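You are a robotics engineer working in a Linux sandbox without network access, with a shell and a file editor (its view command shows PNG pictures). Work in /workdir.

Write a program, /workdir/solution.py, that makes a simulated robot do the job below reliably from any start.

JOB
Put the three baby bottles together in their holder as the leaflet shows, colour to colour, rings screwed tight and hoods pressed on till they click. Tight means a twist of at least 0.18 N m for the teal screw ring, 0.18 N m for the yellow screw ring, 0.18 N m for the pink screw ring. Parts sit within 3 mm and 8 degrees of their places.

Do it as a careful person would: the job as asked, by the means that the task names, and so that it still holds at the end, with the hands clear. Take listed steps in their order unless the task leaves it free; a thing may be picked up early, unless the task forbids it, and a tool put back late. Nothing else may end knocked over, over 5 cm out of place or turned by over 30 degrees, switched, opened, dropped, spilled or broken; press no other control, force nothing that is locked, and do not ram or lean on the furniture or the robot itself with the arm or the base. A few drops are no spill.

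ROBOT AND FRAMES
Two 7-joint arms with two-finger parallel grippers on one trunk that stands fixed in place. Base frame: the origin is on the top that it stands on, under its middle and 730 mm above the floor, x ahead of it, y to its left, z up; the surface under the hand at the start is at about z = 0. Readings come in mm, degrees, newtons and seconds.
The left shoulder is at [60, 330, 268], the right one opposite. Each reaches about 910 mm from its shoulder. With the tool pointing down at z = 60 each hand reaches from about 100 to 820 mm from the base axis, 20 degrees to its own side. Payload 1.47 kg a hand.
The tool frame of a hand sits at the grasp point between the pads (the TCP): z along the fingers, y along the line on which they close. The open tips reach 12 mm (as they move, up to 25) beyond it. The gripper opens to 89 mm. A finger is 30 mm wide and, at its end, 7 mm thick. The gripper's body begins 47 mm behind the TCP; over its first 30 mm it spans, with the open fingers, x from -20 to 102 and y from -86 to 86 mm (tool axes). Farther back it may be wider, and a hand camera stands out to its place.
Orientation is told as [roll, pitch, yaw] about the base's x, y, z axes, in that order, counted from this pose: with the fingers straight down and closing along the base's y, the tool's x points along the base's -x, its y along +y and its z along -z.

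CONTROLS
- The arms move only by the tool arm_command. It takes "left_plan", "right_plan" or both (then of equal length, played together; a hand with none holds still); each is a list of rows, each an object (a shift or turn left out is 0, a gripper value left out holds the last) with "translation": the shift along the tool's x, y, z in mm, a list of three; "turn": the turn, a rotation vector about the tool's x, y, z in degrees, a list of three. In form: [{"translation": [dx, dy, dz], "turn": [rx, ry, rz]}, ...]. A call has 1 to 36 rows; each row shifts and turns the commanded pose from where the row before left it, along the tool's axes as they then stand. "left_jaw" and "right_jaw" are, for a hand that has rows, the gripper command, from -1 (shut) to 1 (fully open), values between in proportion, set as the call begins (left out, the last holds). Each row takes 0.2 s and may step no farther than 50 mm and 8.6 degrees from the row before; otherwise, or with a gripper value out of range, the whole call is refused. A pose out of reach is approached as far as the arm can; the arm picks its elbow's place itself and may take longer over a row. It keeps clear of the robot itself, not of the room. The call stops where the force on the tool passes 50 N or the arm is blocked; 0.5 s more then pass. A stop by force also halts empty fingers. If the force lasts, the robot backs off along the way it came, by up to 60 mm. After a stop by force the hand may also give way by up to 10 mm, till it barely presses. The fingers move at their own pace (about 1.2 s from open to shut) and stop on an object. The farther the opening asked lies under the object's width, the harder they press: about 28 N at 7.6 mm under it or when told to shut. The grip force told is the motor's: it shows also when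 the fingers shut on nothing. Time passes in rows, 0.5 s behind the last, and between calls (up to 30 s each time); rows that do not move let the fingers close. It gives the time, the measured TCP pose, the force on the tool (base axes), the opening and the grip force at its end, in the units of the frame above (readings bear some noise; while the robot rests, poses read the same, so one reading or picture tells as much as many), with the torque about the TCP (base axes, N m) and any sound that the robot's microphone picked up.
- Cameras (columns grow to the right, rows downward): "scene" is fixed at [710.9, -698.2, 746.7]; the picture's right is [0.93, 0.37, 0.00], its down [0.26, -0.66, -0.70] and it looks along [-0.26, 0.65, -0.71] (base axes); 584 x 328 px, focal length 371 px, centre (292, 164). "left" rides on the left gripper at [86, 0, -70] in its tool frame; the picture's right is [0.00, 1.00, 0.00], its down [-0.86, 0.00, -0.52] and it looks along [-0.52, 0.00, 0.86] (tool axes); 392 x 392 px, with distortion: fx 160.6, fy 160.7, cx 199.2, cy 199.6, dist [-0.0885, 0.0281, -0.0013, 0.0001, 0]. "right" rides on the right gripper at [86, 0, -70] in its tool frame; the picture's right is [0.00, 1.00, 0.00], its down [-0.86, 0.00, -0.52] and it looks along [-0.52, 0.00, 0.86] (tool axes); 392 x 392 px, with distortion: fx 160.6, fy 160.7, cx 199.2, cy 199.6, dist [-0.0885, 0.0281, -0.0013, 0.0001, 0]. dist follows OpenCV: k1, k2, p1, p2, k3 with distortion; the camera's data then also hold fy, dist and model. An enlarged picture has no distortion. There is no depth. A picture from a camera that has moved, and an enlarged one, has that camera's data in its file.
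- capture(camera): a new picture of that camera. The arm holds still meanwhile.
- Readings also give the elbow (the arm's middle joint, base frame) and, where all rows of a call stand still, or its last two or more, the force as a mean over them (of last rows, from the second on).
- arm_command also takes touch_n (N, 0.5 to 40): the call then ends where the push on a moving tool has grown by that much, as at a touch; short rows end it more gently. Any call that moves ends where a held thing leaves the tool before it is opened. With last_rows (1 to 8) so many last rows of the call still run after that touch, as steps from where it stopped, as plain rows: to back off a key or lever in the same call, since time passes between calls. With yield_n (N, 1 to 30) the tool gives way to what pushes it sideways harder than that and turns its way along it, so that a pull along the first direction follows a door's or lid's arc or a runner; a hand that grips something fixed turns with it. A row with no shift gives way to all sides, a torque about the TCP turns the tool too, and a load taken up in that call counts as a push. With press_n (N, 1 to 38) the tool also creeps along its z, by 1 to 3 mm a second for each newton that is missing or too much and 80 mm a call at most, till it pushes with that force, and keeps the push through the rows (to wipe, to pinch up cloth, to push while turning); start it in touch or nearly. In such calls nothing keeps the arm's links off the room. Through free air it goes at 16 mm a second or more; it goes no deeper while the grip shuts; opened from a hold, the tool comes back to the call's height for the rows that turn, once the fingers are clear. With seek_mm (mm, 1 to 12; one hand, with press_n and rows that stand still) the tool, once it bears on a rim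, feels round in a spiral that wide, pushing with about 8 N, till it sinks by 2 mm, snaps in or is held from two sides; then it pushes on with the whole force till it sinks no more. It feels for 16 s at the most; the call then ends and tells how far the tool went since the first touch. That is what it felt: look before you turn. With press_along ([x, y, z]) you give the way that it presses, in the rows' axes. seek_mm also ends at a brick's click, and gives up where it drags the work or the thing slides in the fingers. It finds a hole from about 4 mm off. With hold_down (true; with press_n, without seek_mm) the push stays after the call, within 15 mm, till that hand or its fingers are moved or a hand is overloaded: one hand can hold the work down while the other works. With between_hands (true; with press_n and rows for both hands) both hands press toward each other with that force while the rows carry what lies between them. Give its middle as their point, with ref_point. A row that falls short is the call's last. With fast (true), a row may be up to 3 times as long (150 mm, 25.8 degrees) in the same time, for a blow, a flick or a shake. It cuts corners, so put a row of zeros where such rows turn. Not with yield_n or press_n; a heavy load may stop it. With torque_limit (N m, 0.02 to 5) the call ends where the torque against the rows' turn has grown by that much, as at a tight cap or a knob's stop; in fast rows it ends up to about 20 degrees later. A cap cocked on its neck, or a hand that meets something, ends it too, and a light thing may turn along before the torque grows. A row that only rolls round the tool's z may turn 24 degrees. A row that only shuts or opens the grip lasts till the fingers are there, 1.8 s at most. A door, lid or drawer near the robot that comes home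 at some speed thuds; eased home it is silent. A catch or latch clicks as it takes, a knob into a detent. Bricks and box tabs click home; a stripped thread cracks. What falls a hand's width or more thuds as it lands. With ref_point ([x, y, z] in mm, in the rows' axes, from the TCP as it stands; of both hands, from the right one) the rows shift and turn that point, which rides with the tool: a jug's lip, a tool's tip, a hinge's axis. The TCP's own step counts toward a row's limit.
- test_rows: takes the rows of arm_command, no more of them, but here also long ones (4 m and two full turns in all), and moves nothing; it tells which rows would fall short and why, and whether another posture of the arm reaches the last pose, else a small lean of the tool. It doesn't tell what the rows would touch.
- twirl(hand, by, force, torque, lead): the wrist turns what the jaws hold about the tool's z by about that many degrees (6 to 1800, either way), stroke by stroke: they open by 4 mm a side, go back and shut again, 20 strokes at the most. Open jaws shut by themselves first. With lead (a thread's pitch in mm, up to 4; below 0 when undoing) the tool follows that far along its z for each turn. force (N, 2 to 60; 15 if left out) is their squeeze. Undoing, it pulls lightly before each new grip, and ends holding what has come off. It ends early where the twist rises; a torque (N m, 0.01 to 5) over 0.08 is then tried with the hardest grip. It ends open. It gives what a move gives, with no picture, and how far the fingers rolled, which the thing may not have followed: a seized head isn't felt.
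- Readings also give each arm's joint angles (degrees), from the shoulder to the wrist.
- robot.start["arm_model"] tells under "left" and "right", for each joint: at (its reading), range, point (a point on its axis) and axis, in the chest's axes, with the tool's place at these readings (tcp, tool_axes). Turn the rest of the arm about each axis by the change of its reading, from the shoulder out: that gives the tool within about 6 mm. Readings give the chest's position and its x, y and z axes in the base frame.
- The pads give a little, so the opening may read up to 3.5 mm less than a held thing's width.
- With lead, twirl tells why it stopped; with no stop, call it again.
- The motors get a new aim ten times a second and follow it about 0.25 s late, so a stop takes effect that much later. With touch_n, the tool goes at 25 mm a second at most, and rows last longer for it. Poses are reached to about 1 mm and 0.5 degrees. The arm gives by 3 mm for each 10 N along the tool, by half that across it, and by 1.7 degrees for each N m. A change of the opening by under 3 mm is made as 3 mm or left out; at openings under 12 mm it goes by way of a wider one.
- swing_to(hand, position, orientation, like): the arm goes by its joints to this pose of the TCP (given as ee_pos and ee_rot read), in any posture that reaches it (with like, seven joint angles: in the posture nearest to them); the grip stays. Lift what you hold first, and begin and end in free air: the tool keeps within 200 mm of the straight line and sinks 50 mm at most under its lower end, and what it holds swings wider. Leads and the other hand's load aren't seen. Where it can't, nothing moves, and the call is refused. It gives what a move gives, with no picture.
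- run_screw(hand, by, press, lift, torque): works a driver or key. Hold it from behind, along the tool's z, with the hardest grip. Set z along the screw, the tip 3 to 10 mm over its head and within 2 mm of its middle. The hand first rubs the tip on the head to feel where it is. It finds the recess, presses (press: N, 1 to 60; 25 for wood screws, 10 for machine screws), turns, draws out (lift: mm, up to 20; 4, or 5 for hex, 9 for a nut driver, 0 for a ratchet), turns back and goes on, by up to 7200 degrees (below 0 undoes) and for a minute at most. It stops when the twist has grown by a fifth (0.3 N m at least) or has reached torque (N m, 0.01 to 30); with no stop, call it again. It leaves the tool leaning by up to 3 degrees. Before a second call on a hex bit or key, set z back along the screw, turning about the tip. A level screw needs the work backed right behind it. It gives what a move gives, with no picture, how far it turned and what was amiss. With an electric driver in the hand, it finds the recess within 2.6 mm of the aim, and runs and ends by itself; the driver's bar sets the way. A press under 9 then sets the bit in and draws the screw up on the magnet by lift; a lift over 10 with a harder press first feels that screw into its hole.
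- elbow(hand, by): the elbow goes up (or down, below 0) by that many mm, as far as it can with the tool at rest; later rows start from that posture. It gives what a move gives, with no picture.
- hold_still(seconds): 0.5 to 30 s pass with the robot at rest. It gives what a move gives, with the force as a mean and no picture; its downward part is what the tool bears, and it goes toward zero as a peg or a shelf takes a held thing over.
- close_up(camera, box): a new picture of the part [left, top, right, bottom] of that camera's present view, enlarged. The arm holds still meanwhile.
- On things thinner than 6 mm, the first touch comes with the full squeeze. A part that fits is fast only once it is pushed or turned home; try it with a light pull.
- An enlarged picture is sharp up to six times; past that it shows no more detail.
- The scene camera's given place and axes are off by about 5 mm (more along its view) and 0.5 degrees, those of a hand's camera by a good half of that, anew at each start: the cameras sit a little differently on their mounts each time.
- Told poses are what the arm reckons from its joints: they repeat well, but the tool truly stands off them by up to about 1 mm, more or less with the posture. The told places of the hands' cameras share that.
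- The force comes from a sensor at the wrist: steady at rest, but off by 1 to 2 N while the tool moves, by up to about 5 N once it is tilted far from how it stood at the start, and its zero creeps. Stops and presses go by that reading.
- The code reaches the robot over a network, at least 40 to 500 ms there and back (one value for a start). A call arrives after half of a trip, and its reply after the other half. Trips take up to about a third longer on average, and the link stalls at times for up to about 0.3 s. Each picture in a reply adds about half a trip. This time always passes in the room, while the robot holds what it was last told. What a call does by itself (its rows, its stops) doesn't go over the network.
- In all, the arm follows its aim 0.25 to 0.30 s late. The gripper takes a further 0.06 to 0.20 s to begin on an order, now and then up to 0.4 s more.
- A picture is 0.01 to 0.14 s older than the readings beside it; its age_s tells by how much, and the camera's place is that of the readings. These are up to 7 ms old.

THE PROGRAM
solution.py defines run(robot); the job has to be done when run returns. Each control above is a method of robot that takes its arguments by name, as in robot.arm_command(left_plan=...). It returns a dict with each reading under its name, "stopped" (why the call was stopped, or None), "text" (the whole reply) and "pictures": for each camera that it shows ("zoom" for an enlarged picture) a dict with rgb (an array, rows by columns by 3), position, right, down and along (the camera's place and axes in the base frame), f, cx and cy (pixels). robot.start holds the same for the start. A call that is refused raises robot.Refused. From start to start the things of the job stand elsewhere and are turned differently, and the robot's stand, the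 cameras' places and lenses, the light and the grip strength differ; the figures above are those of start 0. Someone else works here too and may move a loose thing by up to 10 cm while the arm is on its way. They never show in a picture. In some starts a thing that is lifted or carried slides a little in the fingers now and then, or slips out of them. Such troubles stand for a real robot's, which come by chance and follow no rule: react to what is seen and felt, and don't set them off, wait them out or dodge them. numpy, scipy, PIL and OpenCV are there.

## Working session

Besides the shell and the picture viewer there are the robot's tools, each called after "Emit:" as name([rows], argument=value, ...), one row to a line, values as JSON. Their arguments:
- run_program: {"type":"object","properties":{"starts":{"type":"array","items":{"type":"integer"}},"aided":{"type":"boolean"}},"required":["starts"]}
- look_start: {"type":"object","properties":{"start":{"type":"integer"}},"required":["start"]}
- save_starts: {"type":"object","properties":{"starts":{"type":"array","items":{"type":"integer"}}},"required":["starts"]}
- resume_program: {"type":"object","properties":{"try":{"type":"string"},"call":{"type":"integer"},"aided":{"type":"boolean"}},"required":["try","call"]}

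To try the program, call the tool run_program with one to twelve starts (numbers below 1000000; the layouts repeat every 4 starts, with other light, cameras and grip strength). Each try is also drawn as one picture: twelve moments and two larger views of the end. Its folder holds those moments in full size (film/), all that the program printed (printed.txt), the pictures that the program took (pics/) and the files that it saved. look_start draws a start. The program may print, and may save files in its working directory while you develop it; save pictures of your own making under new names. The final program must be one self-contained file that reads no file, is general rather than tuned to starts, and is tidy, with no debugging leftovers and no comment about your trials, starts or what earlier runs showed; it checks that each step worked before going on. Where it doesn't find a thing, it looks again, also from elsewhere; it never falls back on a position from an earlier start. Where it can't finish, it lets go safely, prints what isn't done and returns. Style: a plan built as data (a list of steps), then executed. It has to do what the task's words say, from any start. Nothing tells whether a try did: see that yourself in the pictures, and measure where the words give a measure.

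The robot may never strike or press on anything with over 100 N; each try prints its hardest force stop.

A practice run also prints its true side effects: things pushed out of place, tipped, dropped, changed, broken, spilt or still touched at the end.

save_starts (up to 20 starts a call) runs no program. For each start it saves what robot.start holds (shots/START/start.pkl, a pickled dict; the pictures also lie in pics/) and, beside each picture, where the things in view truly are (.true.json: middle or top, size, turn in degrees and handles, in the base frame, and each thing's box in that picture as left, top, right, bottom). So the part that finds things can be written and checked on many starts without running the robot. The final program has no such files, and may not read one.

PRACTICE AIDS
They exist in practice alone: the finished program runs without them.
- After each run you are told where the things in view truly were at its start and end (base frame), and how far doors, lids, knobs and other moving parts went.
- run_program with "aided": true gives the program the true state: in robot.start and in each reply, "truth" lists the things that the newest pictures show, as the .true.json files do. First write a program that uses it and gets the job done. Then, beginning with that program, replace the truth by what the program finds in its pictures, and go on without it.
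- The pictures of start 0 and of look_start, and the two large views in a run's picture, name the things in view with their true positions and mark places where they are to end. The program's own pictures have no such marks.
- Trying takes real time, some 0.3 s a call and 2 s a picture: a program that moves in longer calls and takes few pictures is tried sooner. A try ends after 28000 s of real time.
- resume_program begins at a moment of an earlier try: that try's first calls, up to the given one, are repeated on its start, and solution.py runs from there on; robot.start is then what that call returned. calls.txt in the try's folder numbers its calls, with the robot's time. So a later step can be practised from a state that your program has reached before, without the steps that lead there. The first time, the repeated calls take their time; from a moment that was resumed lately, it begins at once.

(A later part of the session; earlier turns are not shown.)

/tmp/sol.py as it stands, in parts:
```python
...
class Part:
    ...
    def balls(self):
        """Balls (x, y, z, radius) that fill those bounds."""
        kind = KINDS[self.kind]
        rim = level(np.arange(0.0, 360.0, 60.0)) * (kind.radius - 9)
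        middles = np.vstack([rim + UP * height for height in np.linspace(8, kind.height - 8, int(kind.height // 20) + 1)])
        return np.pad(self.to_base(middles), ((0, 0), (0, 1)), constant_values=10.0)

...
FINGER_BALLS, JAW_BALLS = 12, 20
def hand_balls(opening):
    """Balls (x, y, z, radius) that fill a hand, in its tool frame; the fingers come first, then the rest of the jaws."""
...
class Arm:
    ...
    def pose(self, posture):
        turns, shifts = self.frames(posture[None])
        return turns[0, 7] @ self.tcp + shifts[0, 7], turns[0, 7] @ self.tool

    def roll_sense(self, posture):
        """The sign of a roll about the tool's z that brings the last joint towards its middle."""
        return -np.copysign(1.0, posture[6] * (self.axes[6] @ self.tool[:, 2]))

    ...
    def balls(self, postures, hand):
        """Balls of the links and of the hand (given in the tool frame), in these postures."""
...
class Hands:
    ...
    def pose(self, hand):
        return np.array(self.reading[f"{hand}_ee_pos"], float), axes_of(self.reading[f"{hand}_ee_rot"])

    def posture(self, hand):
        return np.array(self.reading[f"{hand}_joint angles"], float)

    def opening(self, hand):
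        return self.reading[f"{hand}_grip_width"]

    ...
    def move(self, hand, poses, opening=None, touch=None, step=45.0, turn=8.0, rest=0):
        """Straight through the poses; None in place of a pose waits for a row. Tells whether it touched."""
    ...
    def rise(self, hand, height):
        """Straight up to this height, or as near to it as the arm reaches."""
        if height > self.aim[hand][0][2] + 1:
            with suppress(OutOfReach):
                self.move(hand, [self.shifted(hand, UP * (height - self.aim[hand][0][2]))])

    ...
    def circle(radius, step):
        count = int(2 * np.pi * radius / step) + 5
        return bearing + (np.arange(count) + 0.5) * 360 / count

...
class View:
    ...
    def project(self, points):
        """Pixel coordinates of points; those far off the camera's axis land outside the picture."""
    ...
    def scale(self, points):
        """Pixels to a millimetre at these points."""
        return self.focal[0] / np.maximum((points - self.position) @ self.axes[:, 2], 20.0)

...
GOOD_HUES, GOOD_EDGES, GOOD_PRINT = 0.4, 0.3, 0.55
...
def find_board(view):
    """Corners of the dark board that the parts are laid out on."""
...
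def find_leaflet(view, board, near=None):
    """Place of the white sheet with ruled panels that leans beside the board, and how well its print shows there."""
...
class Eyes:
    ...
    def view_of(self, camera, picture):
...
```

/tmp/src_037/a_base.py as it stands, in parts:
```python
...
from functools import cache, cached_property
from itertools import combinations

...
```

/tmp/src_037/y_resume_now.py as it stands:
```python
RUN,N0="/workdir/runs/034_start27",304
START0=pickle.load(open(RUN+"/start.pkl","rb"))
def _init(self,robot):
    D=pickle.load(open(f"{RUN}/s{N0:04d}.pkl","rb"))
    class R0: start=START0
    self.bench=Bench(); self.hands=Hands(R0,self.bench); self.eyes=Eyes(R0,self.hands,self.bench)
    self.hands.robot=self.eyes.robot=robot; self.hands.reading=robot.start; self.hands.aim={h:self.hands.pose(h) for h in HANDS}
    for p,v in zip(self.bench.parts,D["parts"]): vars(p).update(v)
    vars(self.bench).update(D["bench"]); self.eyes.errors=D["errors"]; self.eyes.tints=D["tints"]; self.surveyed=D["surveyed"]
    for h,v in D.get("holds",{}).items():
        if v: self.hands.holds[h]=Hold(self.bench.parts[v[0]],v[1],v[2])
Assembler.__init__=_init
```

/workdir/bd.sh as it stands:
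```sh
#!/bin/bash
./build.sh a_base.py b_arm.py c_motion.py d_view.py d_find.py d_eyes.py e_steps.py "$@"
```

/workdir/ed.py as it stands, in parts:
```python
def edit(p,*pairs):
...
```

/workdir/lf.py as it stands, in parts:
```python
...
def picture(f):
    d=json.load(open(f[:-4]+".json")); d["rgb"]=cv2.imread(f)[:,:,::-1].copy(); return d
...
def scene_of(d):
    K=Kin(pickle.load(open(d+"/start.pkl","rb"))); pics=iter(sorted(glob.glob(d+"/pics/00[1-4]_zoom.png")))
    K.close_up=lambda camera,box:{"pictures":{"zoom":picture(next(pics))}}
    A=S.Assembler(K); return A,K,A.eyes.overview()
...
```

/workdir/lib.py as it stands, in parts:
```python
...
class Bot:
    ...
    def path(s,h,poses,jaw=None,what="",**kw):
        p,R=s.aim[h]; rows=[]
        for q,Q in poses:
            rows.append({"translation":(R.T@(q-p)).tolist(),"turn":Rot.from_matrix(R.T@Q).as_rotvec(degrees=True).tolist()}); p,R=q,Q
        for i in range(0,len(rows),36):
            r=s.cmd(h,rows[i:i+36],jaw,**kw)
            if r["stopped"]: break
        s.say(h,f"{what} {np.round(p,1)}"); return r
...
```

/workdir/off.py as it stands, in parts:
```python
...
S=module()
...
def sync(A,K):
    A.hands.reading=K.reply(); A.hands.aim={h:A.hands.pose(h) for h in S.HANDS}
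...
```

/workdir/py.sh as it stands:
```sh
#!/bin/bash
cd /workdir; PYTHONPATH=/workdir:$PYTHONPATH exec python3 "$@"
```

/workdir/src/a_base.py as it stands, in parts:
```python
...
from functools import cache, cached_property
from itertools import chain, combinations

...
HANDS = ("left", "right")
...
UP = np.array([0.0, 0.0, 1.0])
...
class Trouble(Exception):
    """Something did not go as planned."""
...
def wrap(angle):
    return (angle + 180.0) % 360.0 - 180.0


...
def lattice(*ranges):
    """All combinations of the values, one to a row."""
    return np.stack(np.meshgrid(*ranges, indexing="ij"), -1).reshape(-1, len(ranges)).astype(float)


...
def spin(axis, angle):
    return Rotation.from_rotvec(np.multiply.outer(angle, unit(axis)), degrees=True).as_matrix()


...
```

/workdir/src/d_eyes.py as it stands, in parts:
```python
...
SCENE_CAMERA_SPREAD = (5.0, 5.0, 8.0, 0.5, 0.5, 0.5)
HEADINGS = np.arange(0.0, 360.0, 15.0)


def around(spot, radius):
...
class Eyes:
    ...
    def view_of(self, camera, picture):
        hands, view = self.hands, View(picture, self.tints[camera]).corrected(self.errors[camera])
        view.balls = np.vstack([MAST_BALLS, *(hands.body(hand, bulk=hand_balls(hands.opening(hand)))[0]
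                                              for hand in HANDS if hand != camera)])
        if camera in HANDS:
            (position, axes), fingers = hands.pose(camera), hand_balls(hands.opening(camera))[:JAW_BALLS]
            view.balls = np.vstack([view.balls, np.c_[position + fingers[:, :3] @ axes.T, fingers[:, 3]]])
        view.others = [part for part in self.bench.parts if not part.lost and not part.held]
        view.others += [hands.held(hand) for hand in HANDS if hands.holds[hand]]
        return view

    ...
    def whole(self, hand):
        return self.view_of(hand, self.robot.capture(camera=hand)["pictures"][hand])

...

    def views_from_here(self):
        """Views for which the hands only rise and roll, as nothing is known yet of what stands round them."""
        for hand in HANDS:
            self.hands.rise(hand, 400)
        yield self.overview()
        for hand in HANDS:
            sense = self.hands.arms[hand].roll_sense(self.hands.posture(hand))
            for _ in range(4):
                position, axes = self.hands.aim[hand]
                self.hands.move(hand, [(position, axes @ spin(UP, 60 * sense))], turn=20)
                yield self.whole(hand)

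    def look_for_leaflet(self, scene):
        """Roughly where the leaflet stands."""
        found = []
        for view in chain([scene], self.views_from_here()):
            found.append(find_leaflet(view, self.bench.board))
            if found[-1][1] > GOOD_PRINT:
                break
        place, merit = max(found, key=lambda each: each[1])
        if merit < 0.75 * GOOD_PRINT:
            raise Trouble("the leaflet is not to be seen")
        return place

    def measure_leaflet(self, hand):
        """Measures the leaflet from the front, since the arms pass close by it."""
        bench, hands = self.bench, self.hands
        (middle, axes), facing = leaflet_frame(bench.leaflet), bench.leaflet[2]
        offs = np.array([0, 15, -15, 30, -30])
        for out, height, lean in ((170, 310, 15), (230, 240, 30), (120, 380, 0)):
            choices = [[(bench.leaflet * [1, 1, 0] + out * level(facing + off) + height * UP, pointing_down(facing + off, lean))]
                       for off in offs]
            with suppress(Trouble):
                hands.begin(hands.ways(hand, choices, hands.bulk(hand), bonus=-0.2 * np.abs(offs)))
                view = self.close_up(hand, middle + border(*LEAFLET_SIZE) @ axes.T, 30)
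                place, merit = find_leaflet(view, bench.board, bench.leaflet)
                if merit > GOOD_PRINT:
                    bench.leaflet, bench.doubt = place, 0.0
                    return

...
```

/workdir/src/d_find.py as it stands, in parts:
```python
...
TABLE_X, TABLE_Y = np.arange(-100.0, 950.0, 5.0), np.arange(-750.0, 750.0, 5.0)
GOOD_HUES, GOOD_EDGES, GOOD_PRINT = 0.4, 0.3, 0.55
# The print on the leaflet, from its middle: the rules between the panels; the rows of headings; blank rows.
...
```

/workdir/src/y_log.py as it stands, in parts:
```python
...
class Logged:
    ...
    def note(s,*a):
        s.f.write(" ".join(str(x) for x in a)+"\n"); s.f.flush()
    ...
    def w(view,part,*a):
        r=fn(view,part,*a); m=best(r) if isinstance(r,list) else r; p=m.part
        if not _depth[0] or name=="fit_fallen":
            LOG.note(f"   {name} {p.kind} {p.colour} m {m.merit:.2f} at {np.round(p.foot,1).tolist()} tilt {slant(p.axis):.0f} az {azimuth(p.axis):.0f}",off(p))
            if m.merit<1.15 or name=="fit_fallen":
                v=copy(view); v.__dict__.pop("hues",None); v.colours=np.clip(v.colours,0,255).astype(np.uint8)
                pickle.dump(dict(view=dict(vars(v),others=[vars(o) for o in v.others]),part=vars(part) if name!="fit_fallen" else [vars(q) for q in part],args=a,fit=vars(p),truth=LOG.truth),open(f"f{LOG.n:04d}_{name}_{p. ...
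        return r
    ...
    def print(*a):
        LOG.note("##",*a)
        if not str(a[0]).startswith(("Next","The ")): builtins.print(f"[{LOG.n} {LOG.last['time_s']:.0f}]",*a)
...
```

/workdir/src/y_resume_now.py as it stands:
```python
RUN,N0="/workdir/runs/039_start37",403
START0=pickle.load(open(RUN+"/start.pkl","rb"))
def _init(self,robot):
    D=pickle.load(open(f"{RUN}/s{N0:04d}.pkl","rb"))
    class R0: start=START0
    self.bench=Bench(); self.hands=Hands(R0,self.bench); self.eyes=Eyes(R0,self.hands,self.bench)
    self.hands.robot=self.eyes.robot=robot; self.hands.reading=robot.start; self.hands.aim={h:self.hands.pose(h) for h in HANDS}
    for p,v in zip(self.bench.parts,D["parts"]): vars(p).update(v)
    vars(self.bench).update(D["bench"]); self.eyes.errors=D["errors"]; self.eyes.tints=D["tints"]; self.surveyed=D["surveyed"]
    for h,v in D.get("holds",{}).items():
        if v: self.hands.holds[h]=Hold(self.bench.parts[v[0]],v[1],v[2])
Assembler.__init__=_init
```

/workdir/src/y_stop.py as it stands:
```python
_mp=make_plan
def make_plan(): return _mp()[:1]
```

View /tmp/m.png

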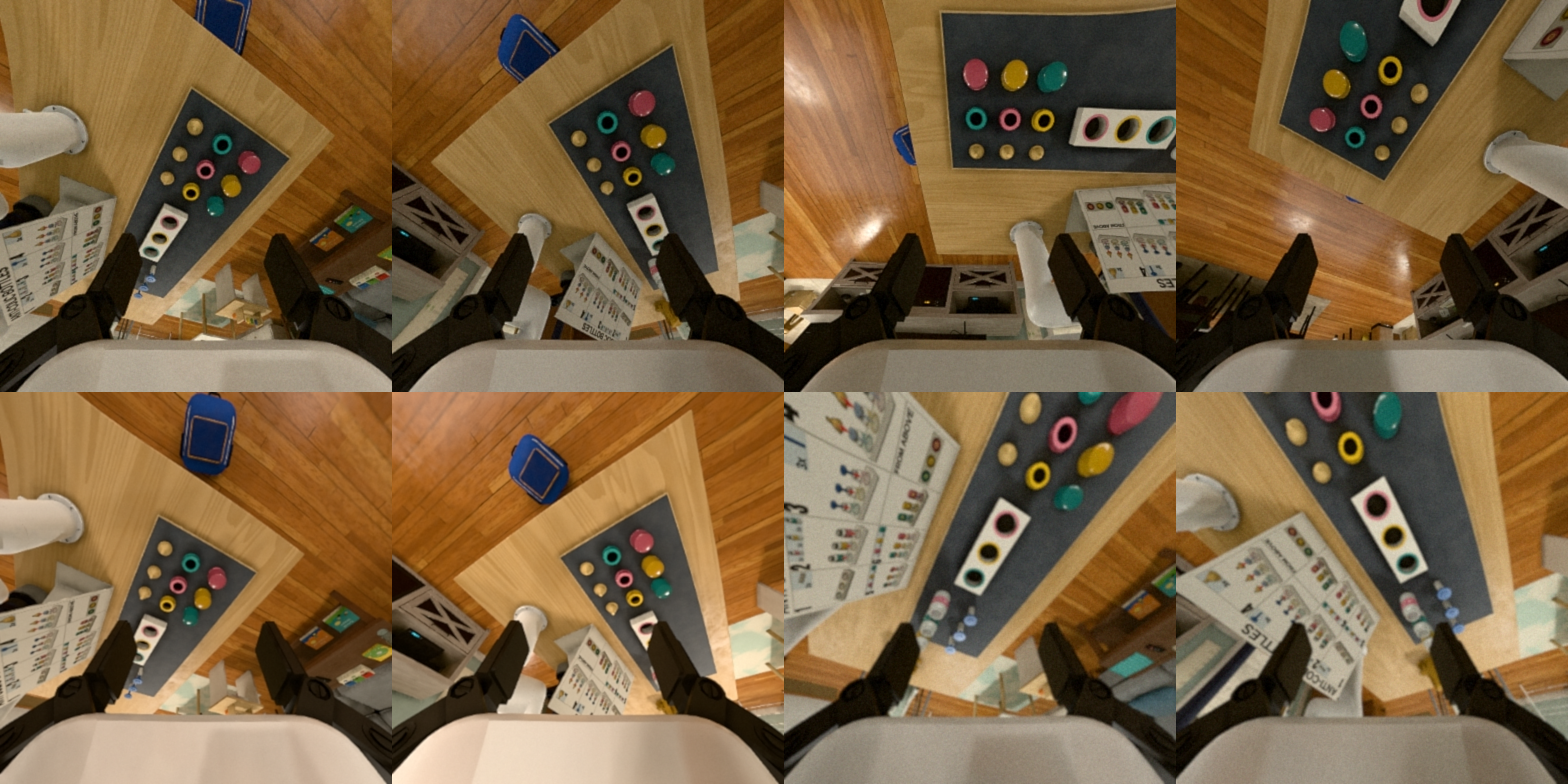

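```bash
cd /workdir; cat > /tmp/e.py <<'E'
from ed import *
edit("d_eyes.py",
("""HEADINGS = np.arange(0.0, 360.0, 15.0)
""","""HEADINGS = np.arange(0.0, 360.0, 15.0)
PALM_BALLS = lattice([3], np.arange(-60, 61, 15), [-64], [21])     # what a hand's camera sees of the gripper's body
"""),
("""            (position, axes), fingers = hands.pose(camera), hand_balls(hands.opening(camera))[:JAW_BALLS]
            view.balls = np.vstack([view.balls, np.c_[position + fingers[:, :3] @ axes.T, fingers[:, 3]]])
""","""            (position, axes), own = hands.pose(camera), np.vstack([hand_balls(hands.opening(camera))[:JAW_BALLS], PALM_BALLS])
            view.balls = np.vstack([view.balls, np.c_[position + own[:, :3] @ axes.T, own[:, 3]]])
"""),
(("    def views_from_here(self):","    def measure_leaflet(self, hand):"),
'''    def views_from_here(self):
        """Views for which the hands only rise and roll, as nothing is known yet of what stands round them."""
        hands = self.hands
        for hand in HANDS:
            hands.rise(hand, 400)
            sense = hands.arms[hand].roll_sense(hands.posture(hand))
            for _ in range(4):
                position, axes = hands.aim[hand]
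                hands.move(hand, [(position, axes @ spin(UP, 60 * sense))], turn=20)
                yield self.whole(hand)

    def look_for_leaflet(self, scene):
        """Roughly where the leaflet stands: where the scene camera sees it plainly, or else where two views agree."""
        place, merit = find_leaflet(scene, self.bench.board)
        if merit > GOOD_PRINT:
            return place
        found = [place]
        for view in self.views_from_here():
            place, _ = find_leaflet(view, self.bench.board)
            for other in found:
                if np.linalg.norm((place - other)[:2]) < 30 and abs(wrap(place[2] - other[2])) < 5:
                    return np.r_[(place + other)[:2] / 2, place[2]]
            found.append(place)
        raise Trouble("the leaflet is not to be seen")

'''))
edit("a_base.py",("from itertools import chain, combinations","from itertools import combinations"))
E
cat ed.py; ./py.sh /tmp/e.py; sed -n '/def views_from_here/,/def calibrate/p' src/d_eyes.py; grep -n "chain" src/*.py
```

```text
def edit(p,*pairs):
    p="/workdir/src/"+p; s=open(p).read()
    for a,b in pairs:
        if isinstance(a,tuple):
            i=s.index(a[0]); j=s.index(a[1],i) if a[1] else len(s); s=s[:i]+b+s[j:]
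        else:
            assert s.count(a)==1,(p,a,s.count(a)); s=s.replace(a,b)
    open(p,'w').write(s)
    def views_from_here(self):
        """Views for which the hands only rise and roll, as nothing is known yet of what stands round them."""
        hands = self.hands
        for hand in HANDS:
            hands.rise(hand, 400)
            sense = hands.arms[hand].roll_sense(hands.posture(hand))
            for _ in range(4):
                position, axes = hands.aim[hand]
                hands.move(hand, [(position, axes @ spin(UP, 60 * sense))], turn=20)
                yield self.whole(hand)

    def look_for_leaflet(self, scene):
        """Roughly where the leaflet stands: where the scene camera sees it plainly, or else where two views agree."""
        place, merit = find_leaflet(scene, self.bench.board)
        if merit > GOOD_PRINT:
            return place
        found = [place]
        for view in self.views_from_here():
            place, _ = find_leaflet(view, self.bench.board)
            for other in found:
                if np.linalg.norm((place - other)[:2]) < 30 and abs(wrap(place[2] - other[2])) < 5:
                    return np.r_[(place + other)[:2] / 2, place[2]]
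            found.append(place)
        raise Trouble("the leaflet is not to be seen")

    def measure_leaflet(self, hand):
        """Measures the leaflet from the front, since the arms pass close by it."""
        bench, hands = self.bench, self.hands
        (middle, axes), facing = leaflet_frame(bench.leaflet), bench.leaflet[2]
        offs = np.array([0, 15, -15, 30, -30])
        for out, height, lean in ((170, 310, 15), (230, 240, 30), (120, 380, 0)):
            choices = [[(bench.leaflet * [1, 1, 0] + out * level(facing + off) + height * UP, pointing_down(facing + off, lean))]
                       for off in offs]
            with suppress(Trouble):
                hands.begin(hands.ways(hand, choices, hands.bulk(hand), bonus=-0.2 * np.abs(offs)))
                view = self.close_up(hand, middle + border(*LEAFLET_SIZE) @ axes.T, 30)
                place, merit = find_leaflet(view, bench.board, bench.leaflet)
                if merit > GOOD_PRINT:
                    bench.leaflet, bench.doubt = place, 0.0
                    return

    def calibrate(self, candidates):
```

```bash
cd /workdir; cat >> src/y_log.py <<'E'
_fl=find_leaflet
def find_leaflet(view,board,near=None):
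    r=_fl(view,board,near); LOG.note("   find_leaflet",np.round(r[0],1).tolist(),round(float(r[1]),2),"near" if near is not None else ""); return r
E
cat > /tmp/l3.py <<'E'
from lf import *
ims=[]
for n in (51,53):
    d=f"/workdir/runs/043_start{n}"
    A,K,v=scene_of(d); board=S.find_board(v)
    L=[l for l in open(d+"/log.txt")]
    caps=[int(l.split()[0]) for l in L if " capture " in l]
    files=[f for f in sorted(glob.glob(d+"/pics/*.png")) if os.path.basename(f)[4:] in("left.png","right.png")][2:]
    for c,f in list(zip(caps,files))[:7]:
        for l in L:
            m=re.match(r"(\d+) \[\d+\] (\w) .* w([\d.]+) g.* J(\[[^]]*\])",l)
            if m and int(m[1])<=c:
                h="left" if m[2]=="l" else "right"; K.q[h]=np.array(json.loads(m[4]),float); K.w[h]=float(m[3])
        sync(A,K); h=os.path.basename(f)[4:-4]
        v=A.eyes.view_of(h,picture(f)); print(n,os.path.basename(f),S.find_leaflet(v,board))
        im=cv2.imread(f)
        for b in v.balls[-30:]: cv2.circle(im,v.project(b[:3]).astype(int).tolist(),int(b[3]*v.scale(b[:3])),(0,0,255),1)
        ims.append(im)
cv2.imwrite("/tmp/m.png",np.hstack([ims[0],ims[3],ims[-1]]))
E
./py.sh /tmp/l3.py
```

```text
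51 014_left.png (array([265.3,  -4.8,   4.5]), np.float64(0.5239674021459244))
51 017_left.png (array([264.3,  -8.4,   5. ]), np.float64(0.45321568555429925))
51 020_left.png (array([130.4, 191. , 125.5]), np.float64(0.47413642032274655))
51 023_left.png (array([ 861.1, -640.6, -152. ]), np.float64(0.7143672634399499))
51 026_right.png (array([-65. ,  55.1, -15.5]), np.float64(0.5218260042577177))
51 039_left.png (array([259. , -34. ,  19.5]), np.float64(0.2727801590595966))
53 014_left.png (array([250.7,  -5.6,   0.5]), np.float64(0.4143803558505736))
53 017_left.png (array([247.3,  -8.7,   0.5]), np.float64(0.3968510749877714))
53 020_left.png (array([249.3,  60. ,   1. ]), np.float64(0.4753282467937638))
53 023_left.png (array([ -37.4, -787.4,  104.5]), np.float64(0.38728692041684504))
53 026_right.png (array([251.7, -19.3,   1. ]), np.float64(0.5362252804964998))
53 029_right.png (array([249.3, -14. ,   1. ]), np.float64(0.5555701540759661))
53 032_right.png (array([-87.4, 517.2, -66. ]), np.float64(0.3919437474554907))
```

View /tmp/m.png

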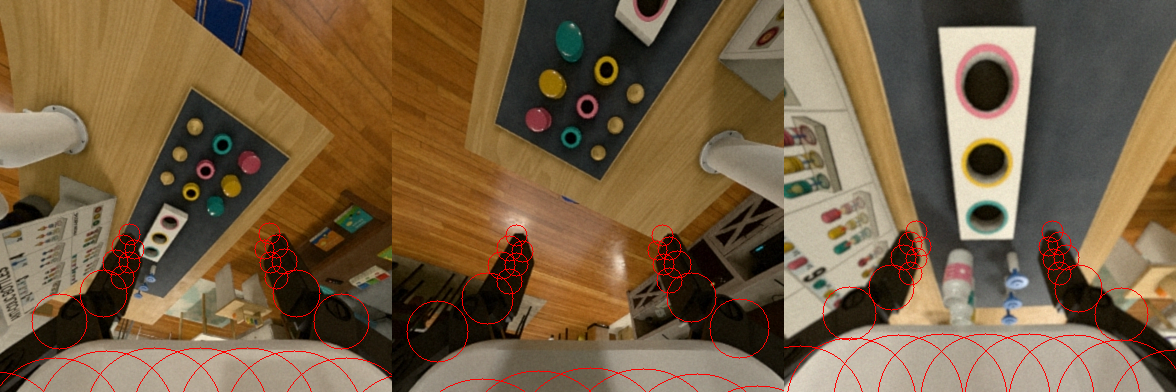

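```bash
cd /workdir; cat > /tmp/e.py <<'E'
from ed import *
edit("d_eyes.py",
("""PALM_BALLS = lattice([3], np.arange(-60, 61, 15), [-64], [21])     # what a hand's camera sees of the gripper's body
""",""),
("""            (position, axes), own = hands.pose(camera), np.vstack([hand_balls(hands.opening(camera))[:JAW_BALLS], PALM_BALLS])
            view.balls = np.vstack([view.balls, np.c_[position + own[:, :3] @ axes.T, own[:, 3]]])
""","""            (position, axes), fingers = hands.pose(camera), hand_balls(hands.opening(camera))[:JAW_BALLS]
            view.balls = np.vstack([view.balls, np.c_[position + fingers[:, :3] @ axes.T, fingers[:, 3]]])
"""),
("""        if merit > GOOD_PRINT:
            return place
        found = [place]""","""        if merit > PLAIN_PRINT:
            return place
        found = [place]"""))
edit("d_find.py",("GOOD_HUES, GOOD_EDGES, GOOD_PRINT = 0.4, 0.3, 0.55","GOOD_HUES, GOOD_EDGES, GOOD_PRINT, PLAIN_PRINT = 0.4, 0.3, 0.55, 0.7"))
E
./py.sh /tmp/e.py; ./bd.sh y_log.py y_stop.py; python3 -c "import solution"; (./py.sh lf.py 0 > /tmp/lf0.txt & ./py.sh lf.py 1 > /tmp/lf1.txt; wait); cat /tmp/lf0.txt /tmp/lf1.txt | sort -k1,1n -k2,2n | awk '{printf "%s | ", $0} NR%2==0{print ""}' | sed 's/  */ /g'
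```

```text
0 4 [284. -66. 3.] 0.86 seen 1.0 edge -46 4.2 | 0 8 [260. -32. 2.] 0.83 seen 1.0 edge -48 3.8 | 
0 12 [264.7 -46.7 1. ] 0.88 seen 1.0 edge -50 3.9 | 0 16 [265.3 -69.6 2.5] 0.95 seen 1.0 edge -51 4.1 | 
0 20 [258. -51. 2.5] 0.92 seen 1.0 edge -50 4.0 | 0 24 [248.7 -34. 2. ] 0.8 seen 1.0 edge -60 3.9 | 
0 28 [267.7 -47.7 3. ] 1.05 seen 0.94 edge -49 4.1 | 0 32 [266.3 -32. 1.5] 0.82 seen 0.92 edge -50 4.0 | 
0 36 [272.3 -53. 3. ] 0.98 seen 1.0 edge -50 3.8 | 0 44 [284.3 -48. 2.5] 0.95 seen 0.96 edge -46 4.1 | 
0 48 [265. -25.3 2. ] 0.73 seen 0.8 edge -50 3.8 | 0 52 [259.3 -49.3 1.5] 1.0 seen 1.0 edge -63 3.7 | 
0 56 [255.3 -43.3 2.5] 0.92 seen 0.95 edge -53 3.7 | 1 5 [242.7 -16.7 1. ] 0.75 seen 0.96 edge -51 4.6 | 
1 9 [254.7 -7. 0.5] 0.79 seen 0.89 edge -54 4.3 | 1 13 [265. -16. 0.5] 0.95 seen 1.0 edge -50 4.6 | 
1 17 [260. -16. -0.5] 0.92 seen 0.94 edge -48 4.0 | 1 21 [258.7 -1. 0.5] 1.11 seen 0.92 edge -56 4.0 | 
1 25 [234.7 -30.6 2.5] 0.78 seen 1.0 edge -67 4.2 | 1 29 [248.6 -8.7 1. ] 0.85 seen 0.94 edge -52 4.0 | 
1 33 [250. -9.7 -0.5] 0.76 seen 0.95 edge -50 4.1 | 1 37 [251.9 -19.3 -0.5] 0.86 seen 1.0 edge -49 4.2 | 
1 41 [272.3 -30.6 0. ] 0.97 seen 0.97 edge -44 3.8 | 1 45 [252.6 -24. 0.5] 0.68 seen 0.87 edge -49 3.8 | 
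1 49 [271.3 -28. 0.5] 0.99 seen 1.0 edge -45 3.8 | 1 53 [247.3 -35.7 1. ] 0.47 seen 0.7 edge -46 3.7 | 
1 57 [249.4 -14.3 0. ] 0.87 seen 0.98 edge -57 3.7 | 2 2 [ 319.9 -201.7 48.5] 0.8 seen 1.0 edge -37 3.6 | 
2 6 [ 329.7 -202.3 49. ] 1.01 seen 1.0 edge -25 3.8 | 2 10 [ 306.7 -211. 47. ] 0.9 seen 0.98 edge -38 3.9 | 
2 14 [ 323.6 -201.7 48.5] 0.84 seen 1.0 edge -29 3.6 | 2 18 [ 310.6 -205.7 48.5] 0.9 seen 0.97 edge -37 3.4 | 
2 22 [ 309.7 -213. 48.5] 0.93 seen 0.99 edge -36 3.7 | 2 26 [ 311.2 -209.7 48. ] 0.89 seen 1.0 edge -34 3.8 | 
2 30 [ 312.9 -211.7 49. ] 0.96 seen 0.98 edge -34 3.9 | 2 34 [ 331.3 -184. 48.5] 1.02 seen 0.98 edge -28 3.8 | 
2 42 [ 319.6 -205.7 48. ] 0.92 seen 0.98 edge -35 3.8 | 2 46 [ 320.7 -208.3 48. ] 0.9 seen 0.97 edge -25 3.6 | 
2 50 [ 313.7 -207. 47.5] 0.98 seen 1.0 edge -28 4.0 | 2 54 [ 321.2 -213.7 48. ] 0.85 seen 1.0 edge -34 3.8 | 
2 58 [ 311.7 -211. 47.5] 1.03 seen 1.0 edge -46 3.8 | 3 7 [277.6 -24.7 5.5] 0.61 seen 0.9 edge -45 3.9 | 
3 11 [270.4 -23.7 4. ] 0.69 seen 0.95 edge -44 3.8 | 3 15 [258.7 -23.3 5. ] 0.81 seen 1.0 edge -44 3.7 | 
3 19 [265.3 -15. 3.5] 0.95 seen 0.93 edge -54 3.7 | 3 23 [272.7 -2. 4. ] 0.85 seen 1.0 edge -46 3.7 | 
3 27 [276.7 -17.7 4.5] 0.93 seen 0.94 edge -34 4.0 | 3 31 [275.3 -29. 4.5] 1.07 seen 0.9 edge -47 3.9 | 
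3 35 [262.7 -16. 4. ] 0.82 seen 1.0 edge -42 3.9 | 3 43 [284.4 -26.7 4.5] 0.93 seen 1.0 edge -42 4.1 | 
3 47 [262.3 -20.7 5. ] 0.81 seen 0.91 edge -42 3.9 | 3 51 [272.5 -6.8 4. ] 0.46 seen 0.58 edge -46 3.8 | 
3 55 [268.3 -12. 4.5] 0.85 seen 1.0 edge -43 3.9 | 3 59 [267.7 -7.3 4.5] 0.89 seen 0.92 edge -45 4.0 | 
```

```bash
cd /workdir; cat ev.sh lg.sh tr.sh rs.sh; grep "^##" runs/042_start56/log.txt | grep -v "Next" | head -60; grep -n "^##" runs/042_start56/log.txt | tail -40 | cut -c1-150
```

```text
#!/bin/bash
# ev.sh run from to : events and fits only
awk -v a=$2 -v b=$3 '{ if ($1+0>0) n=$1+0; if (n>=a && n<=b && ($0 ~ /^(##|   )/ || $0 ~ /left the tool|thud|REFUSED/)) print n, $0 }' runs/$1/log.txt | sed 's/arm_c //; s/ J\[[^]]*\]//; s/ M\[[^]]*\]//; s/plan: //; s/; the commanded[^.]*//; s/   */ /g; s/fit_//' | cut -c1-${4:-190}
#!/bin/bash
# lg.sh run from to
awk -v a=$2 -v b=$3 '{ if ($1+0>0) n=$1+0; if (n>=a && n<=b) print }' runs/$1/log.txt | grep -v -E "^[0-9]+ (close_up|capture) *(left|right|scene)? *$" | sed 's/arm_c //; s/ J\[[^]]*\]//; s/ M\[[^]]*\]//; s/plan: //; s/stopped in row//; s/the force on the tool.*/TOUCH/; s/; the commanded.*//; s/ want .*//' | cut -c1-${4:-170}
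#!/bin/bash
# tr.sh run : the story of troubles in short
for d in runs/$1_start*; do echo "== $d"; ./ev.sh $(basename $d) 0 9999 200 | grep -E "LAID|SHOVED|nudge|Trouble|fallen|scan for [0-4] |Not done|thud|m (-|0\.)" | grep -v -E "arm_c|swing" | sed -E 's/ for the (teal|yellow|pink) bottle//; s/^([0-9]+) ## /\1 /; s/ yaw .*//; s/; the commanded.*//; s/\.[0-9](,|\])/\1/g; s/scan for //; s/found 0 \[\]/-/' | cut -c1-${2:-110}; done
#!/bin/bash
# rs.sh run call [extra files]
sed "s/@RUN@/$1/; s/@N@/$2/" src/y_resume.py > src/y_resume_now.py; shift; shift
./bd.sh y_log.py y_resume_now.py "$@"
## nudge pink bottle from [358.0, -308.0, 36.0] by [-63.0, 63.0, 0.0]
## SHOVED to [296.0, -245.0, 36.0]
## LAID pink bottle at [330.0, -318.0, 9.0] tilt 50 edge 22
## Trouble: the right hand stopped: stopped in row 3 (right hand): the held thing left the tool; the commanded pose is now the measured one.
## nudge vent for the teal bottle from [371.0, -279.0, 21.0] by [-77.0, 21.0, 0.0]
## SHOVED to [293.0, -259.0, 21.0]
## LAID vent for the teal bottle at [376.0, -280.0, 9.0] tilt 54 edge 67
## nudge nipple for the teal bottle from [317.0, -104.0, 21.0] by [-34.0, -59.0, 0.0]
## SHOVED to [283.0, -164.0, 21.0]
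## LAID nipple for the teal bottle at [322.0, -114.0, 9.0] tilt 85 edge 13
## nudge nipple for the teal bottle from [287.0, -109.0, 12.0] by [9.0, -217.0, 0.0]
## nudge nipple for the teal bottle from [285.0, -111.0, 12.0] by [9.0, -217.0, 0.0]
## nudge nipple for the teal bottle from [285.0, -118.0, 12.0] by [9.0, -207.0, 0.0]
## nudge nipple for the teal bottle from [287.0, -140.0, 11.0] by [8.0, -187.0, 0.0]
## nudge nipple for the teal bottle from [287.0, -158.0, 12.0] by [7.0, -167.0, 0.0]
## nudge nipple for the teal bottle from [285.0, -160.0, 12.0] by [13.0, -126.0, 0.0]
## nudge nipple for the teal bottle from [285.0, -163.0, 12.0] by [12.0, -126.0, 0.0]
## nudge nipple for the teal bottle from [288.0, -167.0, 12.0] by [7.0, -157.0, 0.0]
## nudge nipple for the teal bottle from [288.0, -174.0, 13.0] by [13.0, 66.0, 0.0]
## nudge nipple for the teal bottle from [289.0, -170.0, 12.0] by [13.0, 45.0, 0.0]
## nudge nipple for the teal bottle from [291.0, -146.0, 12.0] by [13.0, 66.0, 0.0]
## Trouble: the nipple for the teal bottle is not where it was.
## nudge nipple for the teal bottle from [282.0, -100.0, 12.0] by [4.0, 327.0, 0.0]
## nudge nipple for the teal bottle from [270.0, -50.0, 12.0] by [-12.0, 277.0, 0.0]
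## Trouble: neither hand can get at the nipple for the teal bottle.
## nudge nipple for the teal bottle from [267.0, -13.0, 12.0] by [-11.0, 247.0, 0.0]
## nudge nipple for the teal bottle from [266.0, 1.0, 12.0] by [-10.0, 237.0, 0.0]
## Not done: set a nipple on the teal bottle; set a nipple on the yellow bottle; set a nipple on the pink bottle; set the teal ring on; screw the teal ring down; tighten the teal ring; set the yellow ring on; screw the yellow ring down; tighten the yellow ring; set the pink ring on; screw the pink ring down; tighten the pink ring; set the teal hood on; press the teal hood till it clicks; set the yellow hood on; press the yellow hood till it clicks; set the pink hood on; press the pink hood till it clicks.
## real: 1218 s, cpu 163 s
391:## Next: set a nipple on the teal bottle.
414:## nudge nipple for the teal bottle from [317.0, -104.0, 21.0] by [-34.0, -59.0, 0.0]
424:## SHOVED to [283.0, -164.0, 21.0]
425:## LAID nipple for the teal bottle at [322.0, -114.0, 9.0] tilt 85 edge 13
447:## Next: set a nipple on the teal bottle.
448:## nudge nipple for the teal bottle from [287.0, -109.0, 12.0] by [9.0, -217.0, 0.0]
469:## Next: set a nipple on the teal bottle.
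470:## nudge nipple for the teal bottle from [285.0, -111.0, 12.0] by [9.0, -217.0, 0.0]
491:## Next: set a nipple on the teal bottle.
492:## nudge nipple for the teal bottle from [285.0, -118.0, 12.0] by [9.0, -207.0, 0.0]
513:## Next: set a nipple on the teal bottle.
514:## nudge nipple for the teal bottle from [287.0, -140.0, 11.0] by [8.0, -187.0, 0.0]
534:## Next: set a nipple on the teal bottle.
535:## nudge nipple for the teal bottle from [287.0, -158.0, 12.0] by [7.0, -167.0, 0.0]
556:## Next: set a nipple on the teal bottle.
557:## nudge nipple for the teal bottle from [285.0, -160.0, 12.0] by [13.0, -126.0, 0.0]
576:## Next: set a nipple on the teal bottle.
577:## nudge nipple for the teal bottle from [285.0, -163.0, 12.0] by [12.0, -126.0, 0.0]
595:## Next: set a nipple on the teal bottle.
596:## nudge nipple for the teal bottle from [288.0, -167.0, 12.0] by [7.0, -157.0, 0.0]
614:## Next: set a nipple on the teal bottle.
615:## nudge nipple for the teal bottle from [288.0, -174.0, 13.0] by [13.0, 66.0, 0.0]
635:## Next: set a nipple on the teal bottle.
636:## nudge nipple for the teal bottle from [289.0, -170.0, 12.0] by [13.0, 45.0, 0.0]
655:## Next: set a nipple on the teal bottle.
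656:## nudge nipple for the teal bottle from [291.0, -146.0, 12.0] by [13.0, 66.0, 0.0]
674:## Next: set a nipple on the teal bottle.
678:## Trouble: the nipple for the teal bottle is not where it was.
687:## Next: set a nipple on the teal bottle.
688:## nudge nipple for the teal bottle from [282.0, -100.0, 12.0] by [4.0, 327.0, 0.0]
710:## Next: set a nipple on the teal bottle.
711:## nudge nipple for the teal bottle from [270.0, -50.0, 12.0] by [-12.0, 277.0, 0.0]
729:## Next: set a nipple on the teal bottle.
730:## Trouble: neither hand can get at the nipple for the teal bottle.
739:## Next: set a nipple on the teal bottle.
740:## nudge nipple for the teal bottle from [267.0, -13.0, 12.0] by [-11.0, 247.0, 0.0]
762:## Next: set a nipple on the teal bottle.
763:## nudge nipple for the teal bottle from [266.0, 1.0, 12.0] by [-10.0, 237.0, 0.0]
774:## Not done: set a nipple on the teal bottle; set a nipple on the yellow bottle; set a nipple on the pink bottle; set the teal ring on; screw the 
775:## real: 1218 s, cpu 163 s
```

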